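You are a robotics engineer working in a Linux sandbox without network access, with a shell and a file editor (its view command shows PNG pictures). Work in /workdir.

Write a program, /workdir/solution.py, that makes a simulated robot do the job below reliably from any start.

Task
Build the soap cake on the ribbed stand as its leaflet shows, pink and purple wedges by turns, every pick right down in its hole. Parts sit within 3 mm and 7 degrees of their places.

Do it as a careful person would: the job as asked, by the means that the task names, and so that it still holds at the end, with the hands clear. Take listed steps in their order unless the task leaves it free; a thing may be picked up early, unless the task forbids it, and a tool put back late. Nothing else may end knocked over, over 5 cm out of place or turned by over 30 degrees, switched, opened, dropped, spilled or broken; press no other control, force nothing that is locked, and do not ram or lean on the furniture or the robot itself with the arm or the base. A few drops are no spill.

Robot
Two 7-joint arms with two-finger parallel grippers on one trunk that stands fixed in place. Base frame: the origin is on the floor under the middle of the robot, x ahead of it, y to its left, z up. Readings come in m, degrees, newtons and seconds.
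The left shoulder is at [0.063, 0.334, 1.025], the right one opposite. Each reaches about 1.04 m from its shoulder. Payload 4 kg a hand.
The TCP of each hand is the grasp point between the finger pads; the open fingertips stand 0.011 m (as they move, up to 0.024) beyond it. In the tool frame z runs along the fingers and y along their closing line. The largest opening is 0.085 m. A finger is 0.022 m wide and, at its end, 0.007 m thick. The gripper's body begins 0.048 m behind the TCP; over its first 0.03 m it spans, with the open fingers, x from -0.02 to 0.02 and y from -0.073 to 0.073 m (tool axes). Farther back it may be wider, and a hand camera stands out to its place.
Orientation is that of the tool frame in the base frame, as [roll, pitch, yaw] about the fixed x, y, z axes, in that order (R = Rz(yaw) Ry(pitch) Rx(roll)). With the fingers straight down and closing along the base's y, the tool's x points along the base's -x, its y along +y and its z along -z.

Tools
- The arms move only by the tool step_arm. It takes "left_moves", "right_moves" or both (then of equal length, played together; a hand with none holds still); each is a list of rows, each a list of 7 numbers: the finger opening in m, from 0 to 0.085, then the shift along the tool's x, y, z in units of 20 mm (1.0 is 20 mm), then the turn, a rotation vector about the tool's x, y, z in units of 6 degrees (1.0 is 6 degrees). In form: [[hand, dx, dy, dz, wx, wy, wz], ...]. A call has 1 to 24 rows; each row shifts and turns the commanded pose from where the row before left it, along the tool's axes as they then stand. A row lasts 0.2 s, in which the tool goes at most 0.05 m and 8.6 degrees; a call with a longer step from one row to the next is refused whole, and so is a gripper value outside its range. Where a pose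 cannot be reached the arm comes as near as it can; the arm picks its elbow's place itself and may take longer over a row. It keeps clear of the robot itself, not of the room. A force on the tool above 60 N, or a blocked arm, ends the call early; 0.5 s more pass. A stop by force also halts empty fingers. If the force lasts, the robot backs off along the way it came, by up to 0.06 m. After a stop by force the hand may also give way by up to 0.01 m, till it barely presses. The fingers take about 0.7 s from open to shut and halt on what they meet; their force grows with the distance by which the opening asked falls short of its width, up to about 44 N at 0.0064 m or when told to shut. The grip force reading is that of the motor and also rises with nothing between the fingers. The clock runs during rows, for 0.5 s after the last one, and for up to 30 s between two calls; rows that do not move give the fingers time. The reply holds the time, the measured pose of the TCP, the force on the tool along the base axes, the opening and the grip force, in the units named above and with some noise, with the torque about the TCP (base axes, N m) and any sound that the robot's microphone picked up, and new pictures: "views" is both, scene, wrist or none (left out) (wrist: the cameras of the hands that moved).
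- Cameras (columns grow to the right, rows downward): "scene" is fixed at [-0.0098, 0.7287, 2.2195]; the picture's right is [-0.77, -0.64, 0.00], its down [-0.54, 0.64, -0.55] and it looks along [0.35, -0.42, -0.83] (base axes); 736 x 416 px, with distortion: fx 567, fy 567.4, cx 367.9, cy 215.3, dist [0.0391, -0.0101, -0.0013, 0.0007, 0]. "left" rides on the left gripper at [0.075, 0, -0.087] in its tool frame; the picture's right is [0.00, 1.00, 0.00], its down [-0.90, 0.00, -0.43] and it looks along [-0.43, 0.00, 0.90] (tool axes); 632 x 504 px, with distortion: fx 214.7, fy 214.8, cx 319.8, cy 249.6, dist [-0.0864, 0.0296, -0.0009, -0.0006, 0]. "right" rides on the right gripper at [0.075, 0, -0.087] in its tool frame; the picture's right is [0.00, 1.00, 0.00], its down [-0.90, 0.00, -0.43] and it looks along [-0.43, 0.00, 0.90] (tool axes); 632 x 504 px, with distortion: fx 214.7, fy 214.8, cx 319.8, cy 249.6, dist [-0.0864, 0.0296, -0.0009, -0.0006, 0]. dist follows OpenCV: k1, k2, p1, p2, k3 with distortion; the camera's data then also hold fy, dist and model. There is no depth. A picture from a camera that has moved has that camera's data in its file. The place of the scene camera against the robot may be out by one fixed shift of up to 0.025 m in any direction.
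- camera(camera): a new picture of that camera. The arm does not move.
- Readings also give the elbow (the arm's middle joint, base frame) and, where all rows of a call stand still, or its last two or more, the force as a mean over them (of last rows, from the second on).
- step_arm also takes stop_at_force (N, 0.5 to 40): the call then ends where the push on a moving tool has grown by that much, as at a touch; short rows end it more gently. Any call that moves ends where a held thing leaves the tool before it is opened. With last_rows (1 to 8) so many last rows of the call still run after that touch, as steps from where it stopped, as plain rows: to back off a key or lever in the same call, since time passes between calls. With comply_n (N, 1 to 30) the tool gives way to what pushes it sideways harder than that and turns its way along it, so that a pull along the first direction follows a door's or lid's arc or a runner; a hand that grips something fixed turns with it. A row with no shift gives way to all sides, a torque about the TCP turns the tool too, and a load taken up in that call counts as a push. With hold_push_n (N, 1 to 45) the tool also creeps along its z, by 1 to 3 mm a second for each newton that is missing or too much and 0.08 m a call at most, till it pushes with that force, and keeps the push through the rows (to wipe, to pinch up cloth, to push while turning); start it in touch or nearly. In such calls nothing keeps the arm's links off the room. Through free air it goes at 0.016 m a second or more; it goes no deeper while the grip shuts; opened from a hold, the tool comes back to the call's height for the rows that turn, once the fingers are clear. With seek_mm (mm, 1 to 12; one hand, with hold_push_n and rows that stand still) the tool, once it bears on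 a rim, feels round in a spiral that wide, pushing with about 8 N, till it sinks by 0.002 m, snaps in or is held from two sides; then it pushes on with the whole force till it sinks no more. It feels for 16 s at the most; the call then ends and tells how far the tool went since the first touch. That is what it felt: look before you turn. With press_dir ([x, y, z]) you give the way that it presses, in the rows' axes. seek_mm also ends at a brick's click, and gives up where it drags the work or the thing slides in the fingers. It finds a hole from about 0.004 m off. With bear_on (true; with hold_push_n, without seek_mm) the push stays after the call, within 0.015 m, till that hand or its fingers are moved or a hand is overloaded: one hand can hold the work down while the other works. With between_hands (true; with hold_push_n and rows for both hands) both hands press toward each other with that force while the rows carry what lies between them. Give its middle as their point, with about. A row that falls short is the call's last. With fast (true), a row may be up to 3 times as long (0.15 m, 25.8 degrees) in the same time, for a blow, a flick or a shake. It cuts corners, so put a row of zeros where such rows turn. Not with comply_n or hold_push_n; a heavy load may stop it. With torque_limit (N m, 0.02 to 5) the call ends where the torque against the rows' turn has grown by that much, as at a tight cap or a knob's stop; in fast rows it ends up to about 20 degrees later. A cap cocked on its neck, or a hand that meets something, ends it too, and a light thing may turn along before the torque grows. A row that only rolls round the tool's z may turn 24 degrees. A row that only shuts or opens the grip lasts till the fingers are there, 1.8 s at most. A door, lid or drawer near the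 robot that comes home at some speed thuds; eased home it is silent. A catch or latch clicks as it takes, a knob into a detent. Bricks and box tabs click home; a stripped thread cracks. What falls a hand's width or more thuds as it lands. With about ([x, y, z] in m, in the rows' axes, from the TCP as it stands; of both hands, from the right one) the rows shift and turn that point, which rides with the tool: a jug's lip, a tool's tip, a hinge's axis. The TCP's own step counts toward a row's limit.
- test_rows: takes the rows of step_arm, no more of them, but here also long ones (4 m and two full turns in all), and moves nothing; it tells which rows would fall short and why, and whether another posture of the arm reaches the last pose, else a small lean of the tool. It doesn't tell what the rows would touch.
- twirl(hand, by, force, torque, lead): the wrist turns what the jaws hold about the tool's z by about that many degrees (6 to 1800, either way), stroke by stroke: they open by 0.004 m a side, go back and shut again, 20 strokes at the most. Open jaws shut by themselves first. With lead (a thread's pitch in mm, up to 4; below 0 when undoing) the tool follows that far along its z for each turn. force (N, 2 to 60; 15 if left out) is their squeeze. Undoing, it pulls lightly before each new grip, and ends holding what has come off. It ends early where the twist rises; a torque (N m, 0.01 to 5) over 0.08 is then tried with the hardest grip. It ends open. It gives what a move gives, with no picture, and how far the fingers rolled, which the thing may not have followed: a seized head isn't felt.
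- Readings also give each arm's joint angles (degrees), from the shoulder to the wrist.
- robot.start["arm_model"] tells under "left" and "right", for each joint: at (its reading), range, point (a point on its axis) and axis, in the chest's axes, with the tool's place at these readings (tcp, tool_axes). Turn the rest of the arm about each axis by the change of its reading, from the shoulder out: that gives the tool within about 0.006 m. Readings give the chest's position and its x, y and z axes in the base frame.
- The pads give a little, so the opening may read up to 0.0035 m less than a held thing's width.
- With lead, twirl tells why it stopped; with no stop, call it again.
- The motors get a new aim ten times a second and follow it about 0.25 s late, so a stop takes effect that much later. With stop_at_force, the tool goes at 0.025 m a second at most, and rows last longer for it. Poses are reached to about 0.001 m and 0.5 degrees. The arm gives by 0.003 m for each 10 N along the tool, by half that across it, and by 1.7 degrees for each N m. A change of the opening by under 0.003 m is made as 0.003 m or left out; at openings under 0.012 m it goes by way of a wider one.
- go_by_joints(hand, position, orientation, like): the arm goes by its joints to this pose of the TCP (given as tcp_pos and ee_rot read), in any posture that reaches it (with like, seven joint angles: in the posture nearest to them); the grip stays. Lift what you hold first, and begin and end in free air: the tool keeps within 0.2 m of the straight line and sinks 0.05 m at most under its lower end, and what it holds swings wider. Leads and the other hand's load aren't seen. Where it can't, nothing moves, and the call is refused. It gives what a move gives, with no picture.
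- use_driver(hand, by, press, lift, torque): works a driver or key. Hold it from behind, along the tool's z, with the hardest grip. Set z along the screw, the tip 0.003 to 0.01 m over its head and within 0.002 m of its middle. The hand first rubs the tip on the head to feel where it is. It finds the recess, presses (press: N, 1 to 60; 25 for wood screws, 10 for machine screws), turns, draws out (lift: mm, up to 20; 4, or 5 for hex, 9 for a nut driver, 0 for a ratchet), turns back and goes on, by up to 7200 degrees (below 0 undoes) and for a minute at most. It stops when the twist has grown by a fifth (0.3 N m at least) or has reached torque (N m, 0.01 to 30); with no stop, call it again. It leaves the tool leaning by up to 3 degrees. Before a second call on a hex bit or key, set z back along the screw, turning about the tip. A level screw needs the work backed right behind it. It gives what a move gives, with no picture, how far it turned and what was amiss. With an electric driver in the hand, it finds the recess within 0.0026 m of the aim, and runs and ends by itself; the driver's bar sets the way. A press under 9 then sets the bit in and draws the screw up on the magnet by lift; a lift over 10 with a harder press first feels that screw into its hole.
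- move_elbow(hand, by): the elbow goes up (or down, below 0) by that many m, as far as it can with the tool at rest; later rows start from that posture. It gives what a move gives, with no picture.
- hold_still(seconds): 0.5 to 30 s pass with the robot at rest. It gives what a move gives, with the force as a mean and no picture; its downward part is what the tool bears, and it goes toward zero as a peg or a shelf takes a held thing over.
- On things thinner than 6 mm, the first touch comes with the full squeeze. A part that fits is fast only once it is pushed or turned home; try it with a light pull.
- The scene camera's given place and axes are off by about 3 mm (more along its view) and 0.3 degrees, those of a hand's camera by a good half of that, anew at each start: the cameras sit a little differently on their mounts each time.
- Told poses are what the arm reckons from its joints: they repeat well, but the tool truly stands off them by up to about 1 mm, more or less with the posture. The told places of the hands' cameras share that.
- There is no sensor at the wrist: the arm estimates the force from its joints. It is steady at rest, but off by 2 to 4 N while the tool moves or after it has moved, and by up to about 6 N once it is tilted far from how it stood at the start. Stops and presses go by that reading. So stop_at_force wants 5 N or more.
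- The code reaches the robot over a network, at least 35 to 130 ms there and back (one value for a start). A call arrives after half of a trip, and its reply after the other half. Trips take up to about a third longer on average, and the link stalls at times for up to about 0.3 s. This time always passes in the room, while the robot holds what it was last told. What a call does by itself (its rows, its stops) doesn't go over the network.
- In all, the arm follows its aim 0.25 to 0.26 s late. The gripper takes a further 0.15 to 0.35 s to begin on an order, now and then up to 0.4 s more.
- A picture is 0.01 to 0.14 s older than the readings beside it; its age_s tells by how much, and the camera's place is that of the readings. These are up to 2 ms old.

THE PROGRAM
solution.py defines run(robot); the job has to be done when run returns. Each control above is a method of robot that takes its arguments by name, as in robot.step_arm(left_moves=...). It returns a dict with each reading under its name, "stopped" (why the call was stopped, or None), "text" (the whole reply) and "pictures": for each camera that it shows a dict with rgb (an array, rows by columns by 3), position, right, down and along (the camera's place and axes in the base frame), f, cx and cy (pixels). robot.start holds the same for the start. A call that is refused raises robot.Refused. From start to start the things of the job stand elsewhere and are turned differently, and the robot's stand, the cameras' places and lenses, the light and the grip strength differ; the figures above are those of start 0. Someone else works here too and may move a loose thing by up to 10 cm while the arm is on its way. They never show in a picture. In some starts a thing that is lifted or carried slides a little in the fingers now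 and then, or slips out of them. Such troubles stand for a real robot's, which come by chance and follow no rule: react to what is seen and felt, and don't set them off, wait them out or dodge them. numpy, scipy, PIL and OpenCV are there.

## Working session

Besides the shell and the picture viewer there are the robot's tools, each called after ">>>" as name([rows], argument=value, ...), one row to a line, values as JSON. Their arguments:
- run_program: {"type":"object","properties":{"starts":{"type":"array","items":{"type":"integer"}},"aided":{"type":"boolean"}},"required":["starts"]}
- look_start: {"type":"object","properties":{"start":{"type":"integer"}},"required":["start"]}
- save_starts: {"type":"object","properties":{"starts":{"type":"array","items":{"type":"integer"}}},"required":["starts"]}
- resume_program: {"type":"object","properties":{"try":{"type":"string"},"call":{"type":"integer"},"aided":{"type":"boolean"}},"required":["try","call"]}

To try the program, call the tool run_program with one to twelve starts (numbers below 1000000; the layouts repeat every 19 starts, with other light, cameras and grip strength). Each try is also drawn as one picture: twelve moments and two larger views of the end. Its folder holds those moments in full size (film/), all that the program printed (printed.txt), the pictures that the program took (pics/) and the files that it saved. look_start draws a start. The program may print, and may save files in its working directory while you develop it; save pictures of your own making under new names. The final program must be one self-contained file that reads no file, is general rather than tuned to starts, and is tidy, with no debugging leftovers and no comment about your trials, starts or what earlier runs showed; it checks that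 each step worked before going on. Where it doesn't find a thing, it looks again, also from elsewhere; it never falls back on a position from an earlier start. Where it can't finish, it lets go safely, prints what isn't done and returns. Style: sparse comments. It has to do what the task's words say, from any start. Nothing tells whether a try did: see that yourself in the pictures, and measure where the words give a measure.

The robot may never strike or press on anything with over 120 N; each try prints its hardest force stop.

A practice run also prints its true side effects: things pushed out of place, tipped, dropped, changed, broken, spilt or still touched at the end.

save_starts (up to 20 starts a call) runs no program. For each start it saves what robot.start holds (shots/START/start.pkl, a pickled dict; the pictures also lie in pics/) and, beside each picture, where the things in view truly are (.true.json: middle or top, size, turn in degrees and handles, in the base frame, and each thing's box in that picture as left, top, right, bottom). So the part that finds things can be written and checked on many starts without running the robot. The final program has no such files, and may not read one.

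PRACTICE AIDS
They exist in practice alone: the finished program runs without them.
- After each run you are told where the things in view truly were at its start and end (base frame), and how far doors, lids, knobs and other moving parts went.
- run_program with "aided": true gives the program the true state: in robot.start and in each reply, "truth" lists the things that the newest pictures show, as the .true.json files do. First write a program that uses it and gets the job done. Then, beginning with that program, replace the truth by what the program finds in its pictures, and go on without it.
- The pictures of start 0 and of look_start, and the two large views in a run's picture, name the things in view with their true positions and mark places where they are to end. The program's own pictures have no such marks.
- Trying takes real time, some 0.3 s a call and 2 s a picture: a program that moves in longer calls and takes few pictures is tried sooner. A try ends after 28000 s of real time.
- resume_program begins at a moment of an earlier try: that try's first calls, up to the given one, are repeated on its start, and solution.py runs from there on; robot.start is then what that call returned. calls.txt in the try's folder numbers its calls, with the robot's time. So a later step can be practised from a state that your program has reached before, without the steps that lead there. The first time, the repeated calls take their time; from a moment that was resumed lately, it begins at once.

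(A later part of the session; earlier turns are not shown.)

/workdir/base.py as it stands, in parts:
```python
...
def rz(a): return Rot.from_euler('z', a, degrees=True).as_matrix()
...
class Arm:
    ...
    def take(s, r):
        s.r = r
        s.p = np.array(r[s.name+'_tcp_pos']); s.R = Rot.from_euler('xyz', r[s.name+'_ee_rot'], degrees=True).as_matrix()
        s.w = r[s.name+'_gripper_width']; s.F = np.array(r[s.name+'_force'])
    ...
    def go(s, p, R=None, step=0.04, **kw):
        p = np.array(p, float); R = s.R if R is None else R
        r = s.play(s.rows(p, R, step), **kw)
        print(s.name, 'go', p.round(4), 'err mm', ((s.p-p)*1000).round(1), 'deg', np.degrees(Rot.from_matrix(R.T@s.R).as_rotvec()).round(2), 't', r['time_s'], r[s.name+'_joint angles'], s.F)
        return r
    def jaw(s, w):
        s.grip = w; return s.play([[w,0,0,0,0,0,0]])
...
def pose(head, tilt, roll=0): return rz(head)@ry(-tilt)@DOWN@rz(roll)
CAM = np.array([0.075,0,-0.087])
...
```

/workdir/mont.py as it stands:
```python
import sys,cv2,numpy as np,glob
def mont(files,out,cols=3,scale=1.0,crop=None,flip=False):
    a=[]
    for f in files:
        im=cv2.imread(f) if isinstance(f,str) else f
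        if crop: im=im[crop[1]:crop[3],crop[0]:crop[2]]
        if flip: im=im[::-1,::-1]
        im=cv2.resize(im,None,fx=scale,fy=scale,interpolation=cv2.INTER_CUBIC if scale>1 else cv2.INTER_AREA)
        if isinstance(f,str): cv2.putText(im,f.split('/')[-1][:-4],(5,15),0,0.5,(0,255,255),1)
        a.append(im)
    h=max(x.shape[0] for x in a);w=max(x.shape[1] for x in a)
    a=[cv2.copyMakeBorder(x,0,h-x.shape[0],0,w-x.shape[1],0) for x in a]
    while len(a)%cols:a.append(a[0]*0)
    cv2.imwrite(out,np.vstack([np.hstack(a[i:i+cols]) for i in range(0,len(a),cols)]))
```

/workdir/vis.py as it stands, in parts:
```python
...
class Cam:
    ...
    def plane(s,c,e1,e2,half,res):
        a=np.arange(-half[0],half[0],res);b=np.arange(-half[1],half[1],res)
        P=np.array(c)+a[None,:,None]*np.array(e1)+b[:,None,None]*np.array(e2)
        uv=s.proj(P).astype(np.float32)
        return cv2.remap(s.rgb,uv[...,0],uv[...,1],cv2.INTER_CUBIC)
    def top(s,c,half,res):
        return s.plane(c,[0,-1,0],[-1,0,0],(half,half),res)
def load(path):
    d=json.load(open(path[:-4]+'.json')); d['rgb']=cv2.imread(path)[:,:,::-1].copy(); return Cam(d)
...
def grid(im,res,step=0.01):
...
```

View /workdir/v/a.png

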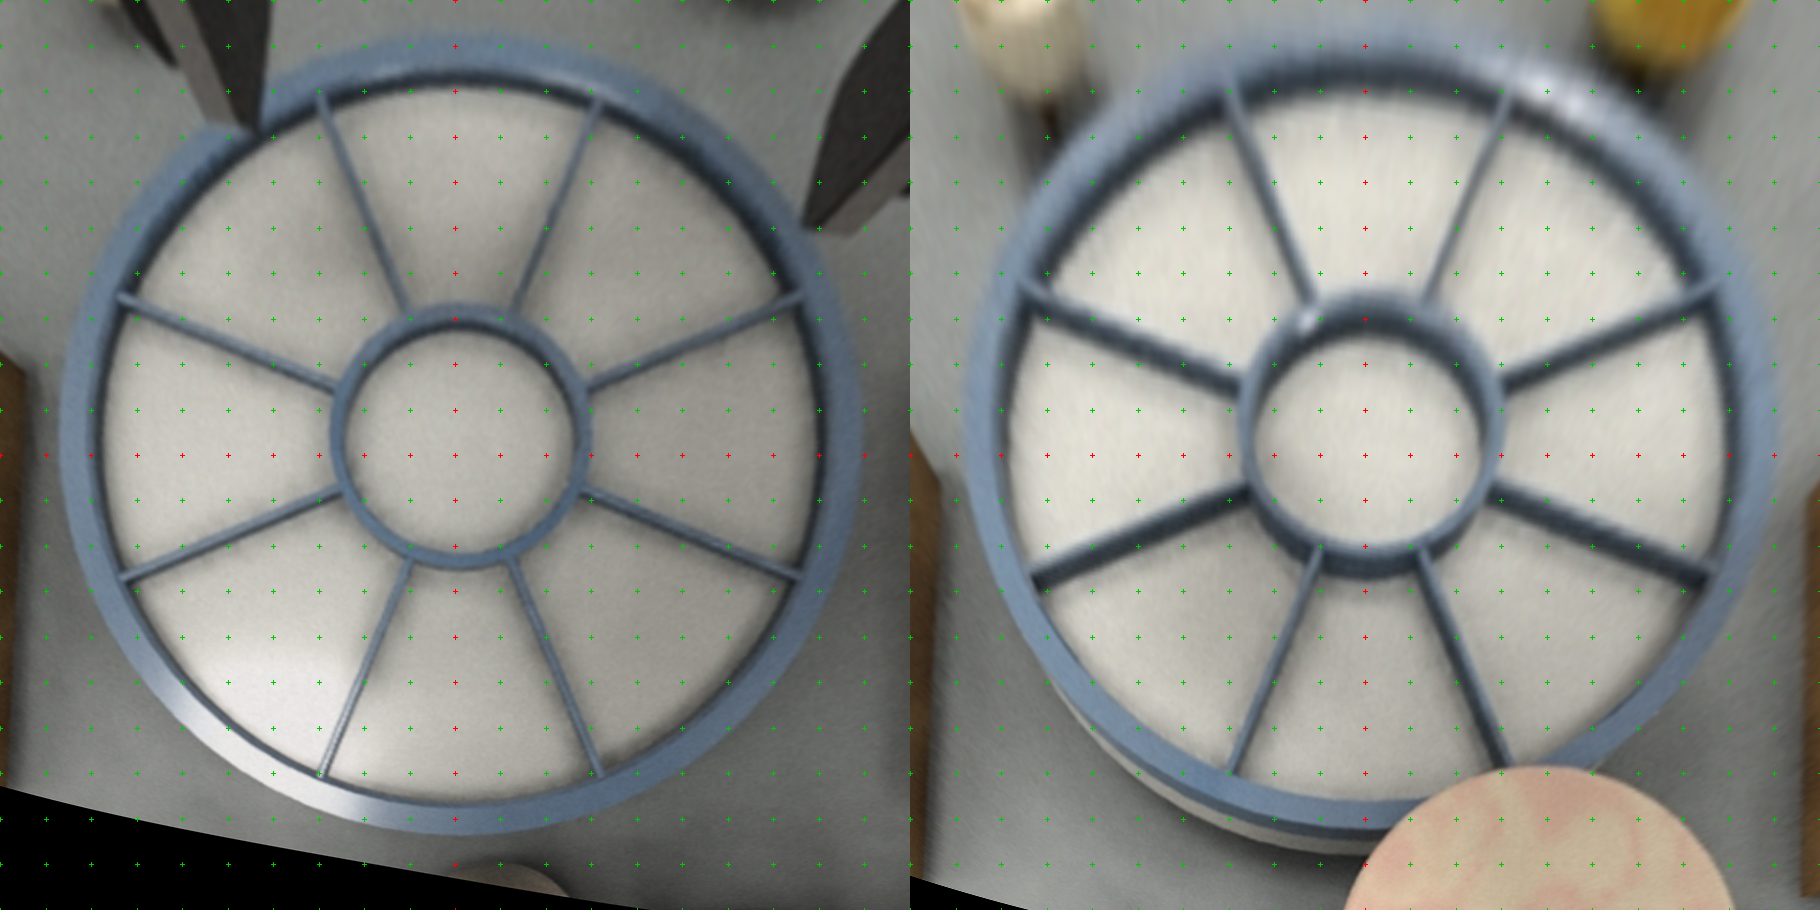

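```bash
cd /workdir; python - <<'EOF'
from vis import *
import pickle
from scipy.spatial.transform import Rotation as Rot
np.set_printoptions(precision=2,suppress=True,linewidth=150)
a=np.radians(25.6)
ims=[]
for s in range(19):
    d=pickle.load(open(f'shots/{s}/start.pkl','rb'))
    o=[]
    for h in('left','right'):
        c=Cam(d['pictures'][h]);p=np.array(d[h+'_tcp_pos']);R=Rot.from_euler('xyz',d[h+'_ee_rot'],degrees=True).as_matrix()
        N=np.array([[0,1,0],[-np.cos(a),0,-np.sin(a)],[-np.sin(a),0,np.cos(a)]]).T
        o+=[R.T@(c.p-p)*1000,np.degrees(Rot.from_matrix(N.T@R.T@c.R).as_rotvec())]
        if s<6 and h=='left': ims.append(c.rgb[260:420,170:470,::-1].copy())
    print(s,*o,c.f,c.c,d['pictures']['left']['dist'],d['pictures']['left']['cx'],d['pictures']['left']['age_s'])
out=[]
for im in ims:
    im=cv2.resize(im,None,fx=3,fy=3,interpolation=cv2.INTER_CUBIC)
    im=(255*(im/255.)**0.6).astype(np.uint8)
    cv2.line(im,(0,60),(900,60),(0,0,255),1);cv2.line(im,(220,0),(220,480),(0,0,255),1);cv2.line(im,(680,0),(680,480),(0,0,255),1)
    out.append(im)
mont(out,'v/a.png',2)
EOF
```

```text
0 [ 75.75   0.33 -86.23] [ 0.05  0.01 -0.13] [ 75.4   0.9 -87.1] [ 0.06  0.01 -0.1 ] [214.7 214.8] [319.8 249.6] [-0.09  0.03 -0.   -0.    0.  ] 319.8 0.048
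1 [ 74.35   0.05 -86.43] [0.19 0.03 0.01] [ 74.25  -0.02 -86.83] [ 0.14 -0.01  0.02] [214.7 214.8] [319.8 249.6] [-0.09  0.03 -0.   -0.    0.  ] 319.8 0.131
2 [ 75.9    0.63 -85.9 ] [0.06 0.01 0.04] [ 75.45   0.53 -87.03] [0.11 0.01 0.03] [214.7 214.8] [319.8 249.6] [-0.09  0.03 -0.   -0.    0.  ] 319.8 0.094
3 [ 74.2    0.63 -86.2 ] [-0.03 -0.11  0.03] [ 74.25  -0.1  -87.33] [ 0.03 -0.04 -0.02] [214.7 214.8] [319.8 249.6] [-0.09  0.03 -0.   -0.    0.  ] 319.8 0.049
4 [ 73.9    0.03 -85.9 ] [ 0.11 -0.04  0.08] [ 74.05  -0.65 -87.43] [0.2  0.04 0.06] [214.7 214.8] [319.8 249.6] [-0.09  0.03 -0.   -0.    0.  ] 319.8 0.036
5 [ 76.2    0.63 -86.2 ] [ 0.16 -0.13  0.06] [ 75.6    0.78 -87.  ] [ 0.17 -0.17 -0.  ] [214.7 214.8] [319.8 249.6] [-0.09  0.03 -0.   -0.    0.  ] 319.8 0.034
6 [ 74.3   0.8 -86.5] [ 0.04 -0.04 -0.06] [ 73.9    0.07 -87.36] [ 0.13  0.01 -0.04] [214.7 214.8] [319.8 249.6] [-0.09  0.03 -0.   -0.    0.  ] 319.8 0.038
7 [ 75.65   1.13 -86.27] [ 0.01  0.04 -0.04] [ 74.85   0.85 -87.23] [ 0.08  0.01 -0.05] [214.7 214.8] [319.8 249.6] [-0.09  0.03 -0.   -0.    0.  ] 319.8 0.022
8 [ 76.3   0.4 -86.2] [ 0.1  -0.01 -0.01] [ 75.75   0.68 -86.93] [ 0.1  -0.06  0.05] [214.7 214.8] [319.8 249.6] [-0.09  0.03 -0.   -0.    0.  ] 319.8 0.035
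9 [ 74.5    1.32 -86.1 ] [0.08 0.   0.  ] [ 74.3   0.8 -87.2] [ 0.07 -0.05  0.06] [214.7 214.8] [319.8 249.6] [-0.09  0.03 -0.   -0.    0.  ] 319.8 0.047
10 [ 74.25  -1.15 -86.13] [ 0.14 -0.12 -0.  ] [ 74.8  -1.1 -87. ] [ 0.06 -0.09  0.01] [214.7 214.8] [319.8 249.6] [-0.09  0.03 -0.   -0.    0.  ] 319.8 0.036
11 [ 74.05  -0.32 -85.73] [ 0.09 -0.01  0.01] [ 74.05  -0.83 -87.33] [ 0.12 -0.02 -0.03] [214.7 214.8] [319.8 249.6] [-0.09  0.03 -0.   -0.    0.  ] 319.8 0.039
12 [ 75.15  -0.72 -85.93] [ 0.06 -0.02 -0.03] [ 75.2   -0.66 -87.5 ] [ 0.09 -0.05 -0.06] [214.7 214.8] [319.8 249.6] [-0.09  0.03 -0.   -0.    0.  ] 319.8 0.042
13 [ 74.5   -0.85 -86.6 ] [ 0.06 -0.03  0.  ] [ 74.8   -0.95 -87.2 ] [ 0.05 -0.01  0.03] [214.7 214.8] [319.8 249.6] [-0.09  0.03 -0.   -0.    0.  ] 319.8 0.035
14 [ 75.7    0.68 -86.2 ] [ 0.04  0.06 -0.03] [ 75.1   1.1 -87.1] [-0.02  0.06  0.  ] [214.7 214.8] [319.8 249.6] [-0.09  0.03 -0.   -0.    0.  ] 319.8 0.036
15 [ 76.45   0.18 -86.13] [ 0.14 -0.01  0.02] [ 76.35   0.6  -87.03] [0.16 0.01 0.04] [214.7 214.8] [319.8 249.6] [-0.09  0.03 -0.   -0.    0.  ] 319.8 0.025
16 [ 75.2   0.9 -86.3] [ 0.12 -0.05 -0.  ] [ 74.7    0.95 -87.1 ] [ 0.15 -0.04  0.02] [214.7 214.8] [319.8 249.6] [-0.09  0.03 -0.   -0.    0.  ] 319.8 0.107
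17 [ 75.9    0.87 -86.2 ] [ 0.05 -0.08  0.02] [ 75.3   0.8 -87. ] [ 0.03 -0.01  0.  ] [214.7 214.8] [319.8 249.6] [-0.09  0.03 -0.   -0.    0.  ] 319.8 0.082
18 [ 74.2  -0.7 -86.1] [ 0.1   0.12 -0.07] [ 74.65  -1.   -87.13] [ 0.13  0.13 -0.03] [214.7 214.8] [319.8 249.6] [-0.09  0.03 -0.   -0.    0.  ] 319.8 0.041
```

View /workdir/v/a.png

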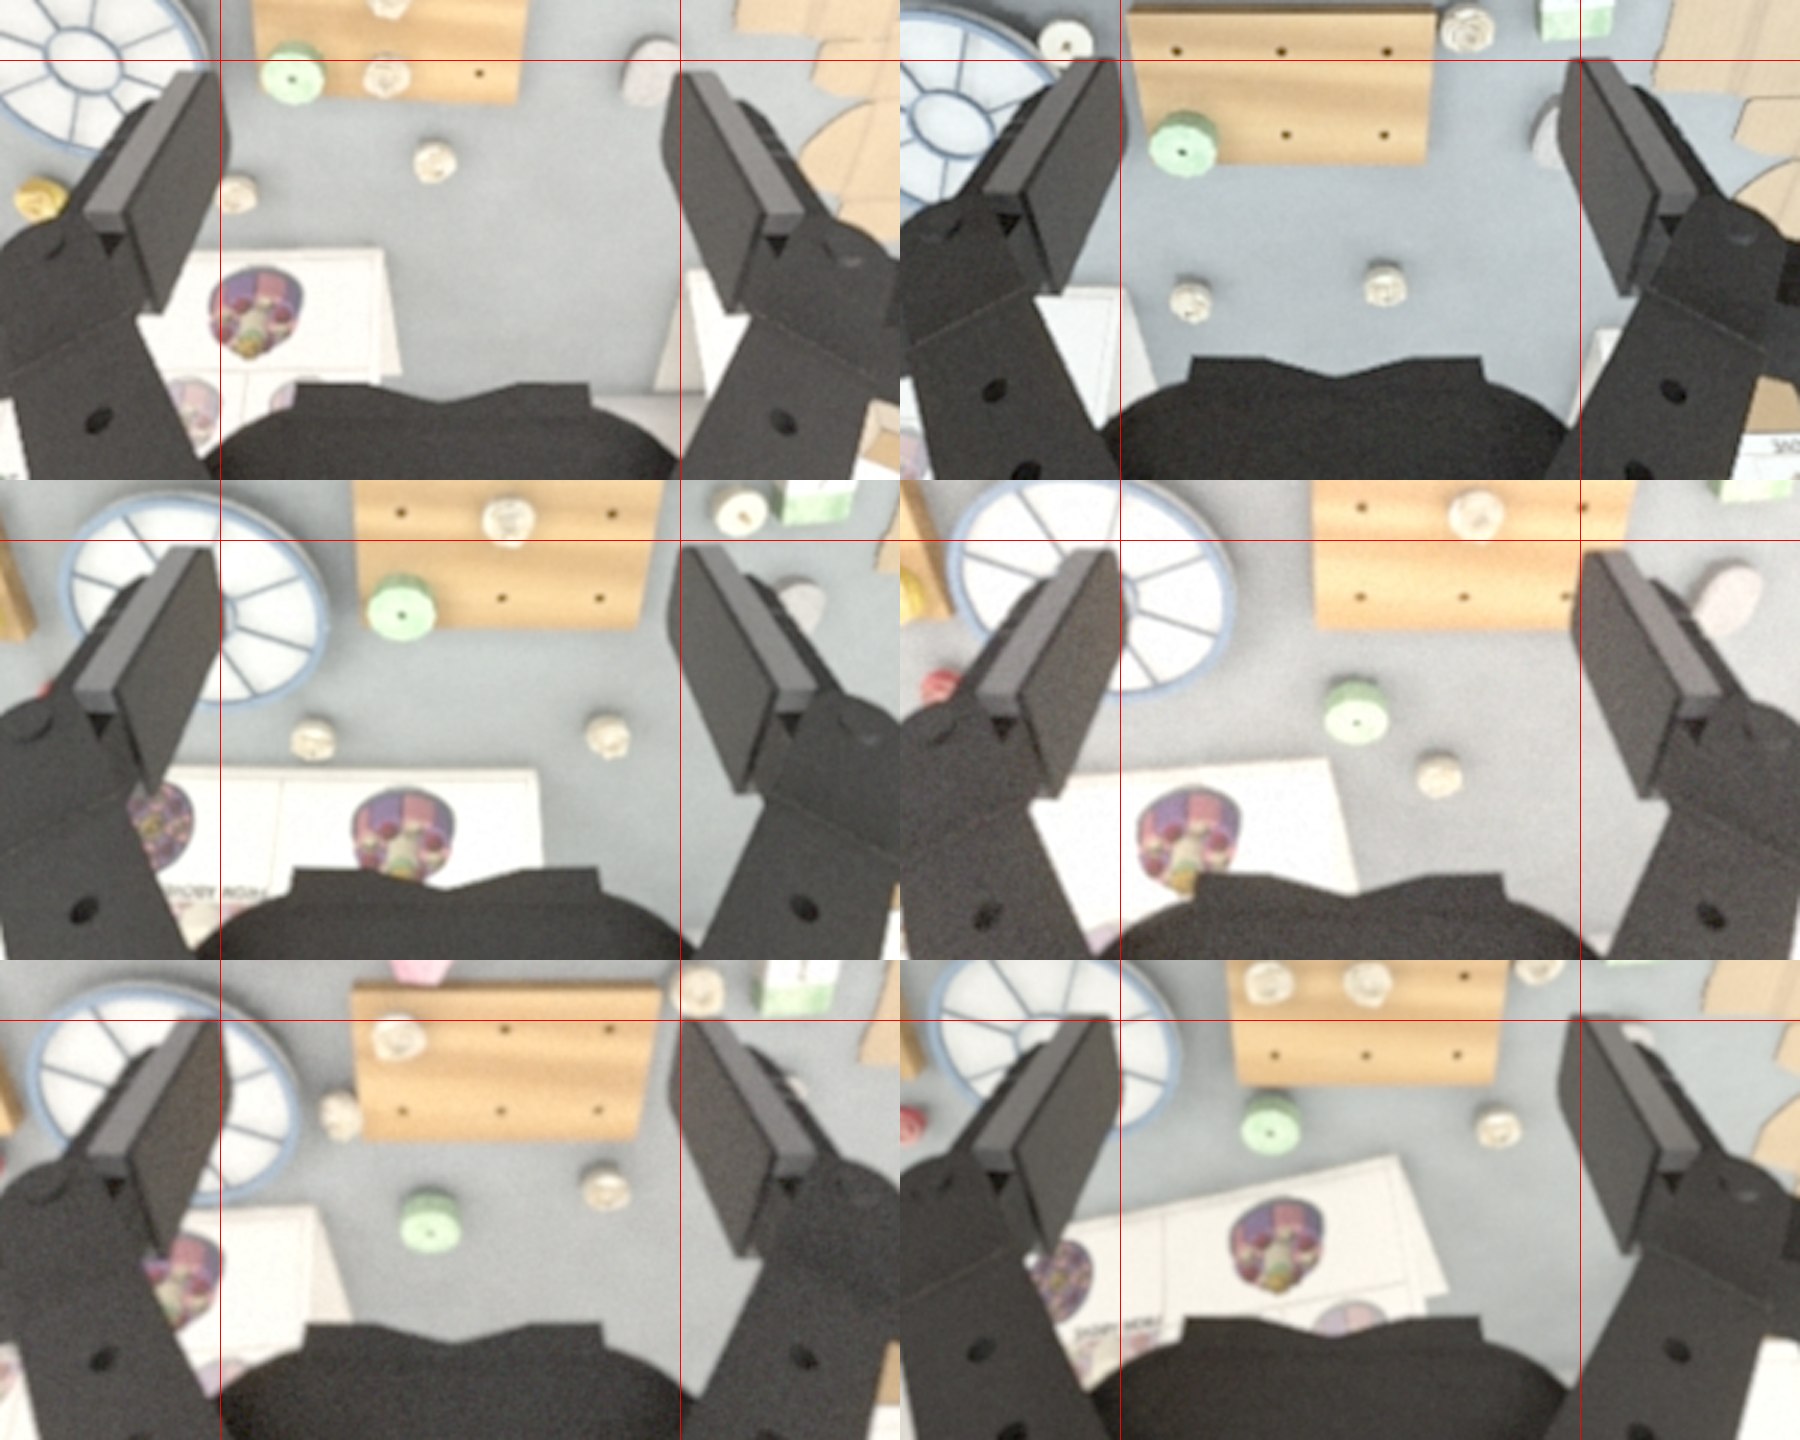

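```bash
cd /workdir; cat >> base.py <<'EOF'
LOG=[]
def snap(robot, arms, name, tag=''):
    r = robot.camera(camera=name); pic = r['pictures'][name]
    h = robot.hold_still(seconds=0.5)
    for a in arms: a.take(h)
    LOG.append(dict(tag=tag, name=name, pic=pic, read={k:v for k,v in h.items() if k not in('pictures','text')}, truth=r.get('truth')))
def dump(): pickle.dump(LOG, open('log.pkl','wb'))
EOF
cat > ex1.py <<'EOF'
def run(robot):
    L, R = Arm(robot,'left'), Arm(robot,'right')
    A=[L,R]
    def S(a,tag=''):
        robot.hold_still(seconds=0.5); snap(robot,A,a.name,tag)
    def view(arm,target,dist,head,tilt,roll=0,off=5,tag=''):
        Rm = pose(head, tilt, roll)
        d = Rm@np.array([-np.sin(np.radians(off)),0,np.cos(np.radians(off))])
        arm.go(np.array(target)-dist*d-Rm@CAM, Rm); S(arm,tag)
    R.go([0.45,-0.35,1.05])
    c=[0.69,0.065,0.775]
    L.go([0.6,0.2,1.0], pose(-10,10))
    for head,tilt,roll in ((-10,10,0),(-10,25,0),(-10,10,-50),(-10,25,-90),(-10,30,-140),(-10,35,-180),(-10,25,-90),(-10,20,-30)):
        view(L,c,0.17,head,tilt,roll,off=15,tag='stand')
    # grasp the cream peony standing in the board
    Rm=pose(0,0,-30)
    p=np.array([0.637,0.285,0.758+0.003+0.024])
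    L.go(p+[0,0,0.06],Rm); L.jaw(0.05); S(L,'hover')
    L.go(p+[0,0,0.02],Rm); S(L,'hover2')
    L.go(p,Rm,step=0.01); S(L,'at')
    r=L.jaw(0.0); print(r['text']); S(L,'grip')
    L.go(p+[0,0,0.03],Rm,step=0.01); S(L,'lift'); print(L.r['text'])
    q=np.array([0.55,0.15,1.0])
    L.go(q,pose(0,0,0)@rz(-90)); S(L,'held')
    tgt=q+[0,0,-0.02]
    R.go([0.5,-0.2,1.0],pose(60,50))
    view(R,tgt,0.25,90,80,0,off=0,tag='far')
    view(R,tgt,0.16,90,85,0,off=0,tag='mid')
    view(R,tgt+[0,0,-0.005],0.125,90,90,0,off=-12,tag='near')
    for k in (1,2,3):
        L.go(q,pose(0,0,0)@rz(-90+22.5*k)); S(R,'spin')
    view(R,tgt,0.25,90,80,0,off=0,tag='far')
    L.go(q,pose(0,0,0)@rz(0)); S(R,'spin')
    L.go(q,pose(0,0,0)@rz(-180)); S(R,'spin')
    dump()
EOF
cat base.py ex1.py > solution.py
```

```text
(no output)
```

>>> run_program(starts=[0], aided=true)

```text
start 0: the program ran to its end; ended at 88 s after 96 calls; force stops 0; side effects: cake peony pink1 is still touched; picture: runs/005_start0/film.png
truly, at the start (base frame, m): pink soap wedge middle [0.534, 0.138, 0.762], turned -44.0 degrees; cream soap peony middle [0.828, 0.152, 0.755], turned -80.0 degrees; pink soap wedge middle [0.551, 0.222, 0.762], turned 178.0 degrees; cream soap peony middle [0.637, 0.285, 0.761], turned -23.0 degrees; pink soap wedge middle [0.547, 0.297, 0.762], turned 3.0 degrees; cream soap peony middle [0.79, 0.314, 0.755], turned -73.0 degrees; pink soap wedge middle [0.555, 0.373, 0.762], turned 176.0 degrees; cream soap peony middle [0.703, 0.282, 0.761], turned 117.0 degrees; purple soap wedge middle [0.547, -0.017, 0.762], turned -2.0 degrees; red soap peony middle [0.73, -0.248, 0.753], turned -45.0 degrees; purple soap wedge middle [0.551, -0.092, 0.762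], turned 178.0 degrees; red soap peony middle [0.652, -0.272, 0.752], turned 26.0 degrees; purple soap wedge middle [0.546, -0.17, 0.762], turned 1.0 degrees; red soap peony middle [0.52, -0.252, 0.755], turned 108.0 degrees; purple soap wedge middle [0.509, -0.332, 0.762], turned 40.0 degrees; red soap peony middle [0.829, -0.179, 0.755], turned 88.0 degrees
truly, at the end (base frame, m): pink soap wedge middle [0.534, 0.138, 0.762], turned -44.0 degrees; cream soap peony middle [0.828, 0.152, 0.755], turned -80.0 degrees; pink soap wedge middle [0.551, 0.222, 0.762], turned 178.0 degrees; cream soap peony middle [0.55, 0.15, 0.975], turned -29.0 degrees; pink soap wedge middle [0.547, 0.297, 0.762], turned 3.0 degrees; cream soap peony middle [0.79, 0.314, 0.755], turned -73.0 degrees; pink soap wedge middle [0.555, 0.373, 0.762], turned 176.0 degrees; cream soap peony middle [0.703, 0.282, 0.761], turned 117.0 degrees; purple soap wedge middle [0.547, -0.017, 0.762], turned -2.0 degrees; purple soap wedge middle [0.551, -0.092, 0.762], turned 178.0 degrees; purple soap wedge middle [0.546, -0.17, 0.762], turned 1.0 degrees; purple soap wedge middle [0.509, -0.332, 0.762], turned 40.0 degrees; tall round soap middle [0.562, 0.053, 0.777], turned 7.0 degrees; fluted green soap middle [0.7, 0.216, 0.761], turned -93.0 degrees; big yellow soap peony middle [0.843, -0.02, 0.755], turned -83.0 degrees; ribbed cake stand middle [0.69, 0.065, 0.757], turned -90.0 degrees
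0.9, 96.5, -170.3] [-0.2  0.  -0.1]
time_s: 50.2
left_tcp_pos: [0.6368, 0.2848, 0.8144]
left_ee_rot: [-180.0, 0.1, -149.8]
left_force: [-0.2, 0.0, 0.0]
left_mean force: [-0.22, -0.02, -0.04]
left_wrist_torque: [-0.06, 0.04, 0.06]
left_gripper_width: 0.0323
left_finger_force: 44.6
left_joint angles: [37.9, 79.7, 94.5, 76.8, -80.9, 96.5, -170.3]
left_elbow: [0.3951, 0.085, 1.0939]
right_tcp_pos: [0.4499, -0.3491, 1.0505]
right_ee_rot: [180.0, 0.0, 180.0]
right_force: [-0.9, -0.9, -0.3]
right_mean force: [-0.84, -0.79, -0.35]
right_wrist_torque: [0.09, -0.05, -0.02]
right_gripper_width: 0.0851
right_finger_force: 0.1
right_joint angles: [-33.4, 15.5, -39.5, 91.5, 10.1, 76.6, 172.6]
right_elbow: [0.1469, -0.395, 1.431]
chest position: [-0.0001, 0.0002, 1.0248]
chest axes: [[1.0, 0.0, 0.0], [0.0, 1.0, 0.0], [0.0, 0.0, 1.0]]
left go [0.55 0.15 1.  ] err mm [  78.9  122.6 -168.9] deg [ 0.19 -0.14 54.8 ] t 51.3 [38.6, 85.3, 106.8, 77.9, -89.0, 107.2, -175.1] [-0.1 -1.6  0. ]
right go [ 0.5 -0.2  1. ] err mm [ 0.  -1.3  0.2] deg [0.38 0.1  0.06] t 57.1 [-60.7, 72.6, -108.9, 119.7, 69.5, 47.1, 175.0] [-0.6 -2.1 -1.3]
right go [0.55   0.0025 1.0822] err mm [ -29.5 -118.7  -47.9] deg [15.76 17.12  7.81] t 59.6 [-19.7, 110.4, -158.6, 112.4, 93.8, 97.6, 175.4] [-0.6 -2.6 -0.5]
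right go [0.55   0.0838 1.0611] err mm [ -29.  -195.9  -27.2] deg [16.14 21.57  7.11] t 62.7 [-18.8, 111.0, -159.1, 112.6, 94.6, 97.8, 175.4] [-0.1 -1.8 -0.6]
right go [0.55   0.1147 1.076 ] err mm [ -29.5 -222.4  -41.5] deg [16.4  25.91  6.44] t 65.8 [-20.3, 110.7, -156.5, 112.8, 94.0, 94.6, 175.1] [-0.3 -0.5 -2.2]
left go [0.55 0.15 1.  ] err mm [  77.9  120.5 -168. ] deg [ 0.15 -0.17 32.3 ] t 68.8 [38.7, 86.1, 108.2, 78.0, -90.0, 108.3, -175.3] [ 0.4  0.8 -0.9]
left go [0.55 0.15 1.  ] err mm [  75.5  117.3 -164.9] deg [ 0.12 -0.19  9.8 ] t 71.9 [39.2, 85.8, 108.3, 78.4, -89.6, 108.5, -175.3] [ 1.4  0.4 -1.1]
left go [0.55 0.15 1.  ] err mm [-0.9 -0.3  0.8] deg [-0.4  0.2  0.2] t 75.9 [55.7, 65.5, 108.4, 74.2, -69.2, 113.0, -175.5] [ 0.2  0.1 -0.9]
right go [0.55   0.0025 1.0822] err mm [ -29.3 -108.6  -47.8] deg [15.79 15.98  7.83] t 78.9 [-20.7, 110.5, -155.6, 112.8, 93.9, 93.8, 175.0] [ 0.1 -2.6 -1.7]
left go [0.55 0.15 1.  ] err mm [ 0.5 -0.1  0.2] deg [ 0.3 -0.1  0.1] t 82.4 [57.0, 59.4, 98.8, 74.8, -62.1, 105.1, -156.0] [-0.6 -0.5 -1.1]
left go [0.55 0.15 1.  ] err mm [ 0.   0.6 -0.8] deg [6.00e-02 2.70e-01 1.56e+02] t 86.1 [54.3, 69.2, 114.2, 74.9, -74.3, 117.5, -175.2] [-1.5  0.1 -0.2]
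```

```bash
cd /workdir; grep -E '^(left|right) go' runs/005_start0/printed.txt | head -14 | cut -c1-200; python - <<'EOF'
from vis import *
import pickle
from scipy.spatial.transform import Rotation as Rot
np.set_printoptions(precision=2,suppress=True,linewidth=150)
G=pickle.load(open('runs/005_start0/log.pkl','rb'))
T={}
for i,g in enumerate(G):
    c=Cam(g['pic']);h=g['name'];d=g['read']
    p=np.array(d[h+'_tcp_pos']);R=Rot.from_euler('xyz',d[h+'_ee_rot'],degrees=True).as_matrix()
    o=R.T@(c.p-p)*1000-[75,0,-87]
    print(i,g['tag'],h,'tool',o,'base',R@o,d[h+'_gripper_width'],len(g['truth']))
    for t in g['truth']: T[t['name']]=t
for t in T.values():print(t)
mont([g['pic']['rgb'][:,:,::-1] for g in G if g['tag'] in('hover2','at','grip','lift')],'v/a.png',2,3,(170,190,470,400))
EOF
```

```text
right go [ 0.45 -0.35  1.05] err mm [-0.1  0.9  0.5] deg [0. 0. 0.] t 2.3 [-33.4, 15.5, -39.5, 91.5, 10.1, 76.6, 172.6] [ 0.9 -0.1  0. ]
left go [0.6 0.2 1. ] err mm [ 0.4 -1.1 -0.1] deg [-0.2  0.2  0. ] t 3.9 [45.7, 36.3, 56.9, 79.2, -33.7, 71.1, -158.2] [-0.9 -1.1  0.1]
left go [0.7069 0.062  0.8564] err mm [0.4 1.  0.7] deg [-0.03  0.1  -0.2 ] t 5.7 [40.8, 61.4, 48.9, 53.3, -43.6, 70.0, -172.8] [-0.5  0.1 -0.5]
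left go [0.6855 0.0658 0.8581] err mm [0.2 0.1 0.1] deg [ 0.04 -0.3   0.09] t 9.3 [54.6, 55.2, 56.5, 82.6, -58.9, 44.3, -154.9] [0.6 0.1 0.4]
left go [0.7002 0.0873 0.8545] err mm [ -7.6 -12.    2.1] deg [ 3.5  -7.63 27.84] t 13.3 [56.6, 75.5, 91.8, 72.4, -83.3, 79.0, -175.3] [-0.4  0.3  0.1]
left go [0.6632 0.1012 0.845 ] err mm [ 29.  -25.9  11.6] deg [-6.59  2.52 67.37] t 16.4 [56.7, 79.0, 97.6, 73.0, -88.8, 83.3, -175.3] [-0.5  0.   0.3]
left go [0.6352 0.0949 0.83  ] err mm [ 57.  -19.8  26.6] deg [-13.88   0.34 117.05] t 19.4 [56.7, 78.9, 97.6, 73.0, -88.8, 83.3, -175.3] [-0.5 -0.1  0.4]
left go [0.6214 0.0771 0.8205] err mm [70.8 -2.  36.1] deg [-22.21  -6.53 156.11] t 22.5 [56.7, 78.9, 97.6, 73.0, -88.8, 83.3, -175.3] [-0.5 -0.1  0.4]
left go [0.6632 0.1012 0.845 ] err mm [ 29.  -26.1  11.6] deg [-6.59  2.52 67.37] t 25.7 [56.7, 78.9, 97.6, 73.0, -88.8, 83.3, -175.3] [-0.5 -0.1  0.3]
left go [0.6915 0.0805 0.8567] err mm [-0.2 -6.   0.1] deg [-1.98  0.69  7.39] t 28.7 [56.7, 79.6, 98.9, 73.1, -89.8, 84.2, -175.3] [ 0.  -0.1  0.3]
left go [0.637 0.285 0.845] err mm [-0.1  0.  -0.5] deg [ 0.3  0.1 -0.2] t 32.7 [37.4, 77.1, 95.8, 75.3, -79.2, 98.9, -170.8] [ 0.7 -1.   0.4]
left go [0.637 0.285 0.805] err mm [ 0.  -0.9 -0.1] deg [ 0.  -0.1  0.2] t 37.2 [38.0, 80.6, 94.1, 77.1, -81.7, 95.9, -169.8] [ 0.8 -0.9  0.4]
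left go [0.637 0.285 0.785] err mm [ 0.6 -0.8  0.3] deg [ 0.  -0.1  0.2] t 40.4 [38.0, 81.9, 92.7, 77.7, -82.7, 94.2, -169.6] [-1.3 -1.5  0.9]
left go [0.637 0.285 0.815] err mm [-0.1 -0.4 -0.3] deg [-0.  -0.1 -0.1] t 48.0 [37.9, 79.7, 94.5, 76.8, -80.9, 96.5, -170.3] [-0.2  0.  -0.1]
0 stand left tool [0.98 0.24 0.74] base [-0.78  0.38 -0.9 ] 0.0851 16
1 stand left tool [1.14 0.63 0.46] base [-0.71  0.77 -0.9 ] 0.0851 16
2 stand left tool [1.34 1.12 0.3 ] base [-1.38  0.79 -0.79] 0.0851 16
3 stand left tool [0.93 1.31 0.09] base [-1.1   1.06 -0.5 ] 0.0851 16
4 stand left tool [1.01 1.23 0.28] base [-1.1   0.96 -0.7 ] 0.0851 16
5 stand left tool [1.01 1.23 0.28] base [-1.1   0.96 -0.7 ] 0.0851 16
6 stand left tool [0.99 1.33 0.28] base [-1.1   1.06 -0.7 ] 0.0851 16
7 stand left tool [0.99 1.03 0.42] base [-1.    0.76 -0.8 ] 0.0851 16
8 hover left tool [0.25 0.74 0.63] base [-0.59  0.51 -0.63] 0.0506 16
9 hover2 left tool [0.4  0.83 0.34] base [-0.75  0.52 -0.34] 0.0506 16
10 at left tool [0.28 1.23 0.64] base [-0.85  0.92 -0.64] 0.0506 16
11 grip left tool [0.32 1.28 0.89] base [-0.91  0.95 -0.89] 0.0323 16
12 lift left tool [0.48 0.86 0.77] base [-0.85  0.5  -0.77] 0.0323 16
13 held left tool [0.55 1.1  0.63] base [-1.08  0.58 -0.64] 0.0323 16
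14 far right tool [-0.09  0.59  0.61] base [-0.4   0.73 -0.18] 0.0851 16
15 mid right tool [0.33 0.79 0.51] base [-0.68  0.53 -0.49] 0.0851 16
16 near right tool [0.04 0.42 0.64] base [-0.25  0.66 -0.31] 0.0851 16
17 spin right tool [-0.14  0.58  0.56] base [-0.39  0.71 -0.1 ] 0.0851 16
18 spin right tool [-0.14  0.43  0.55] base [-0.25  0.66 -0.11] 0.0851 16
19 spin right tool [-0.18  0.61  0.64] base [-0.39  0.81 -0.1 ] 0.0851 16
20 far right tool [0.14 0.46 0.45] base [-0.35  0.46 -0.31] 0.0851 16
21 spin right tool [0.05 0.46 0.4 ] base [-0.35  0.46 -0.21] 0.0851 16
22 spin right tool [0.04 0.37 0.43] base [-0.25  0.46 -0.21] 0.0851 16
{'name': 'pink soap wedge', 'centre': [0.555, 0.373, 0.762], 'size': [0.05, 0.058, 0.045], 'yaw': 176.0, 'tilt': 0, 'foot_top_z': [0.74, 0.785]}
{'name': 'cream soap peony', 'centre': [0.703, 0.282, 0.761], 'size': [0.033, 0.033, 0.03], 'yaw': 117.0, 'tilt': 0, 'foot_top_z': [0.746, 0.776]}
{'name': 'purple soap wedge', 'centre': [0.509, -0.332, 0.762], 'size': [0.05, 0.058, 0.045], 'yaw': 40.0, 'tilt': 0, 'foot_top_z': [0.74, 0.785]}
{'name': 'red soap peony', 'centre': [0.829, -0.179, 0.755], 'size': [0.033, 0.033, 0.03], 'yaw': 88.0, 'tilt': 0, 'foot_top_z': [0.74, 0.77]}
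{'name': 'tall round soap', 'centre': [0.562, 0.053, 0.777], 'size': [0.05, 0.05, 0.075], 'yaw': 7.0, 'tilt': 0, 'foot_top_z': [0.74, 0.815]}
{'name': 'fluted green soap', 'centre': [0.7, 0.216, 0.761], 'size': [0.044, 0.044, 0.03], 'yaw': -93.0, 'tilt': 0, 'foot_top_z': [0.746, 0.776]}
```

View /workdir/v/a.png

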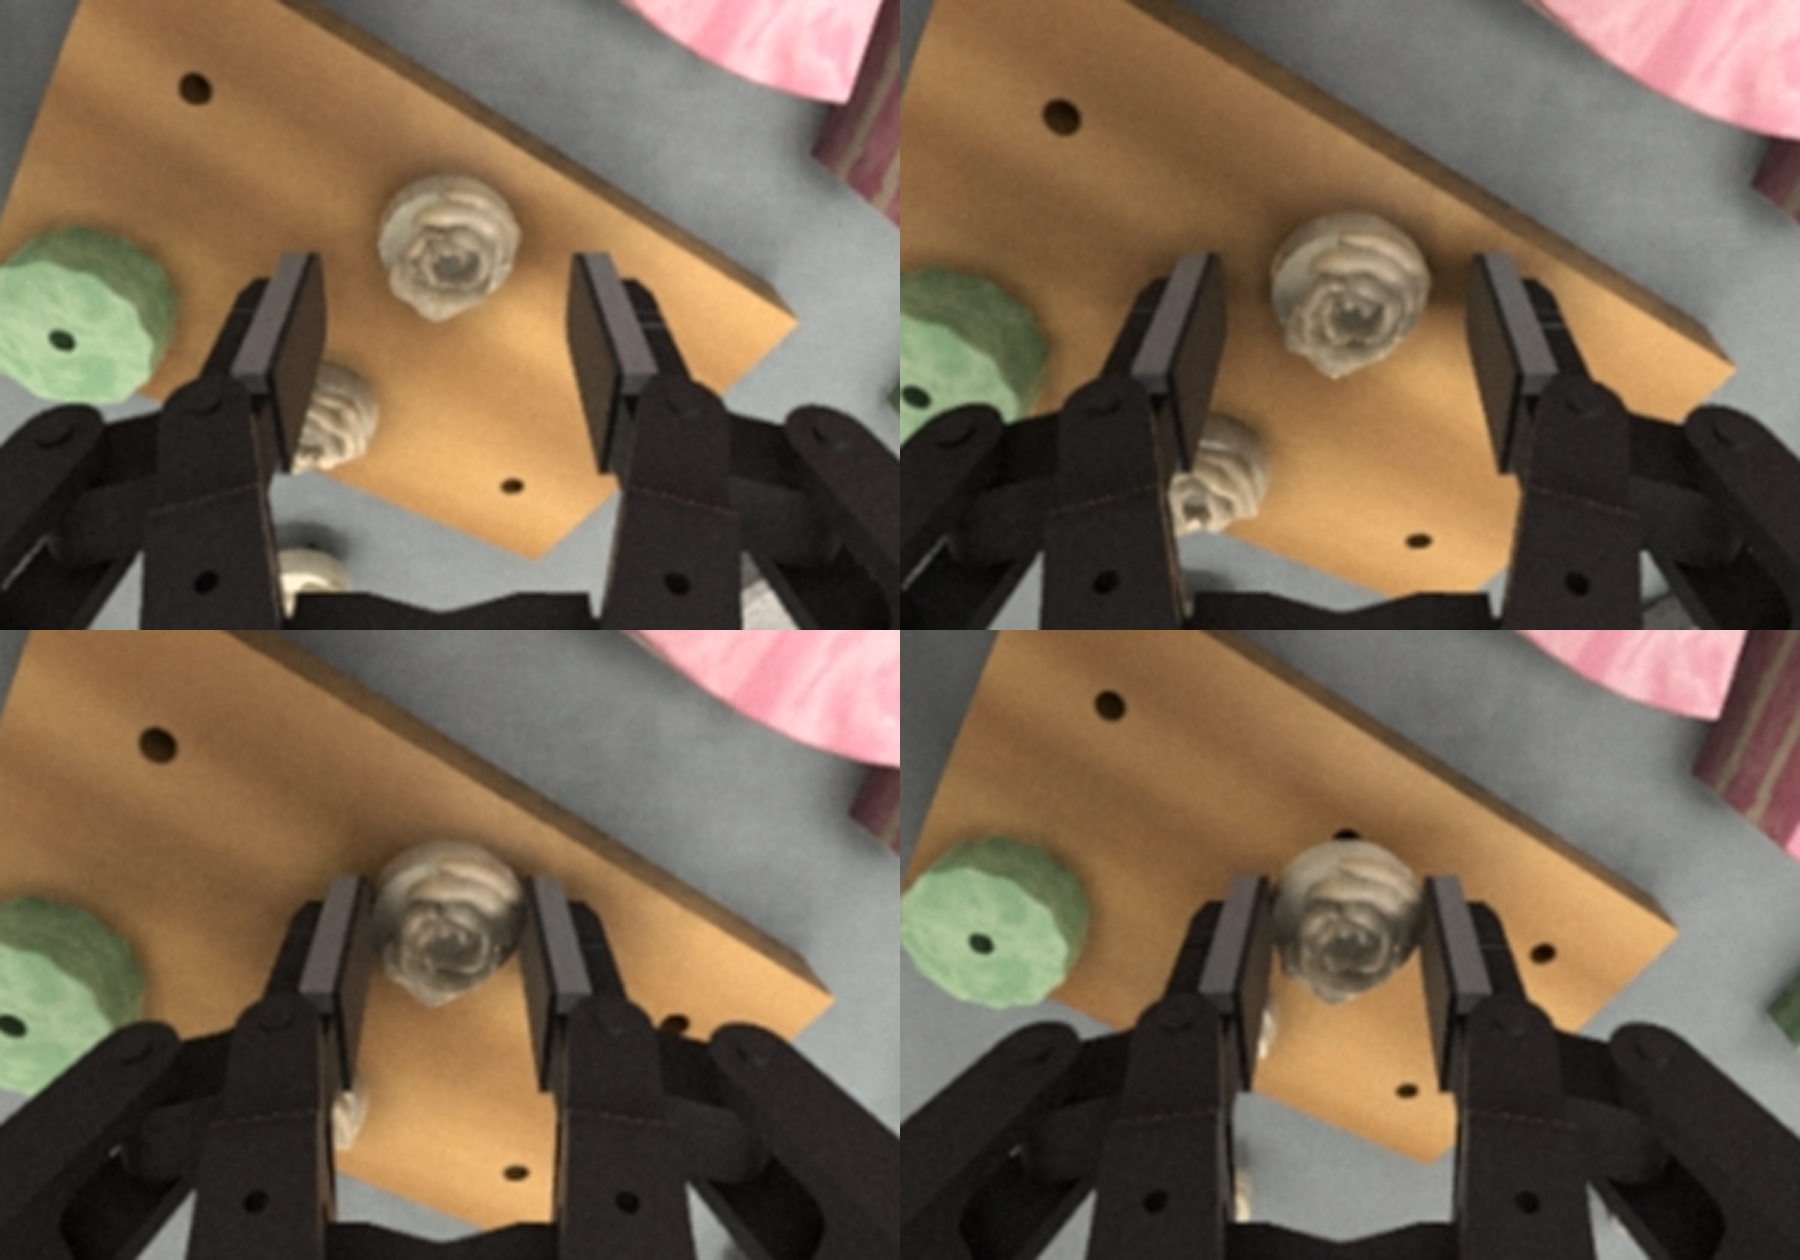

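```bash
cd /workdir; python - <<'EOF'
from vis import *
import pickle
L=lambda n:load(f'runs/004_start0/pics/{n}.png')
res=0.00012
ims=[grid(L('026_left').top([0.551,0.222,0.785],0.036,res),res,0.005),
grid(L('031_left').top([0.562,0.053,0.815],0.036,res),res,0.005),
grid(L('037_left').top([0.70,0.216,0.776],0.036,res),res,0.005)]
def side(c,P):
    P=np.array(P);d=P-c.p;d/=np.linalg.norm(d);e1=np.cross(d,[0,0,1]);e1/=np.linalg.norm(e1);e2=np.cross(d,e1)
    print(np.degrees(np.arccos(-d[2])))
    im=c.plane(P,e1,e2,(0.036,0.036),res);im=(255*(im/255.)**0.7).astype(np.uint8)
    return grid(im,res,0.005)
ims+=[side(L('039_left'),[0.79,0.314,0.755]),side(L('049_right'),[0.829,-0.179,0.755]),side(L('049_right'),[0.843,-0.02,0.755])]
mont(ims,'v/a.png',3)
EOF
```

```text
70.40065586560951
70.10219048629607
78.74247651430757
```

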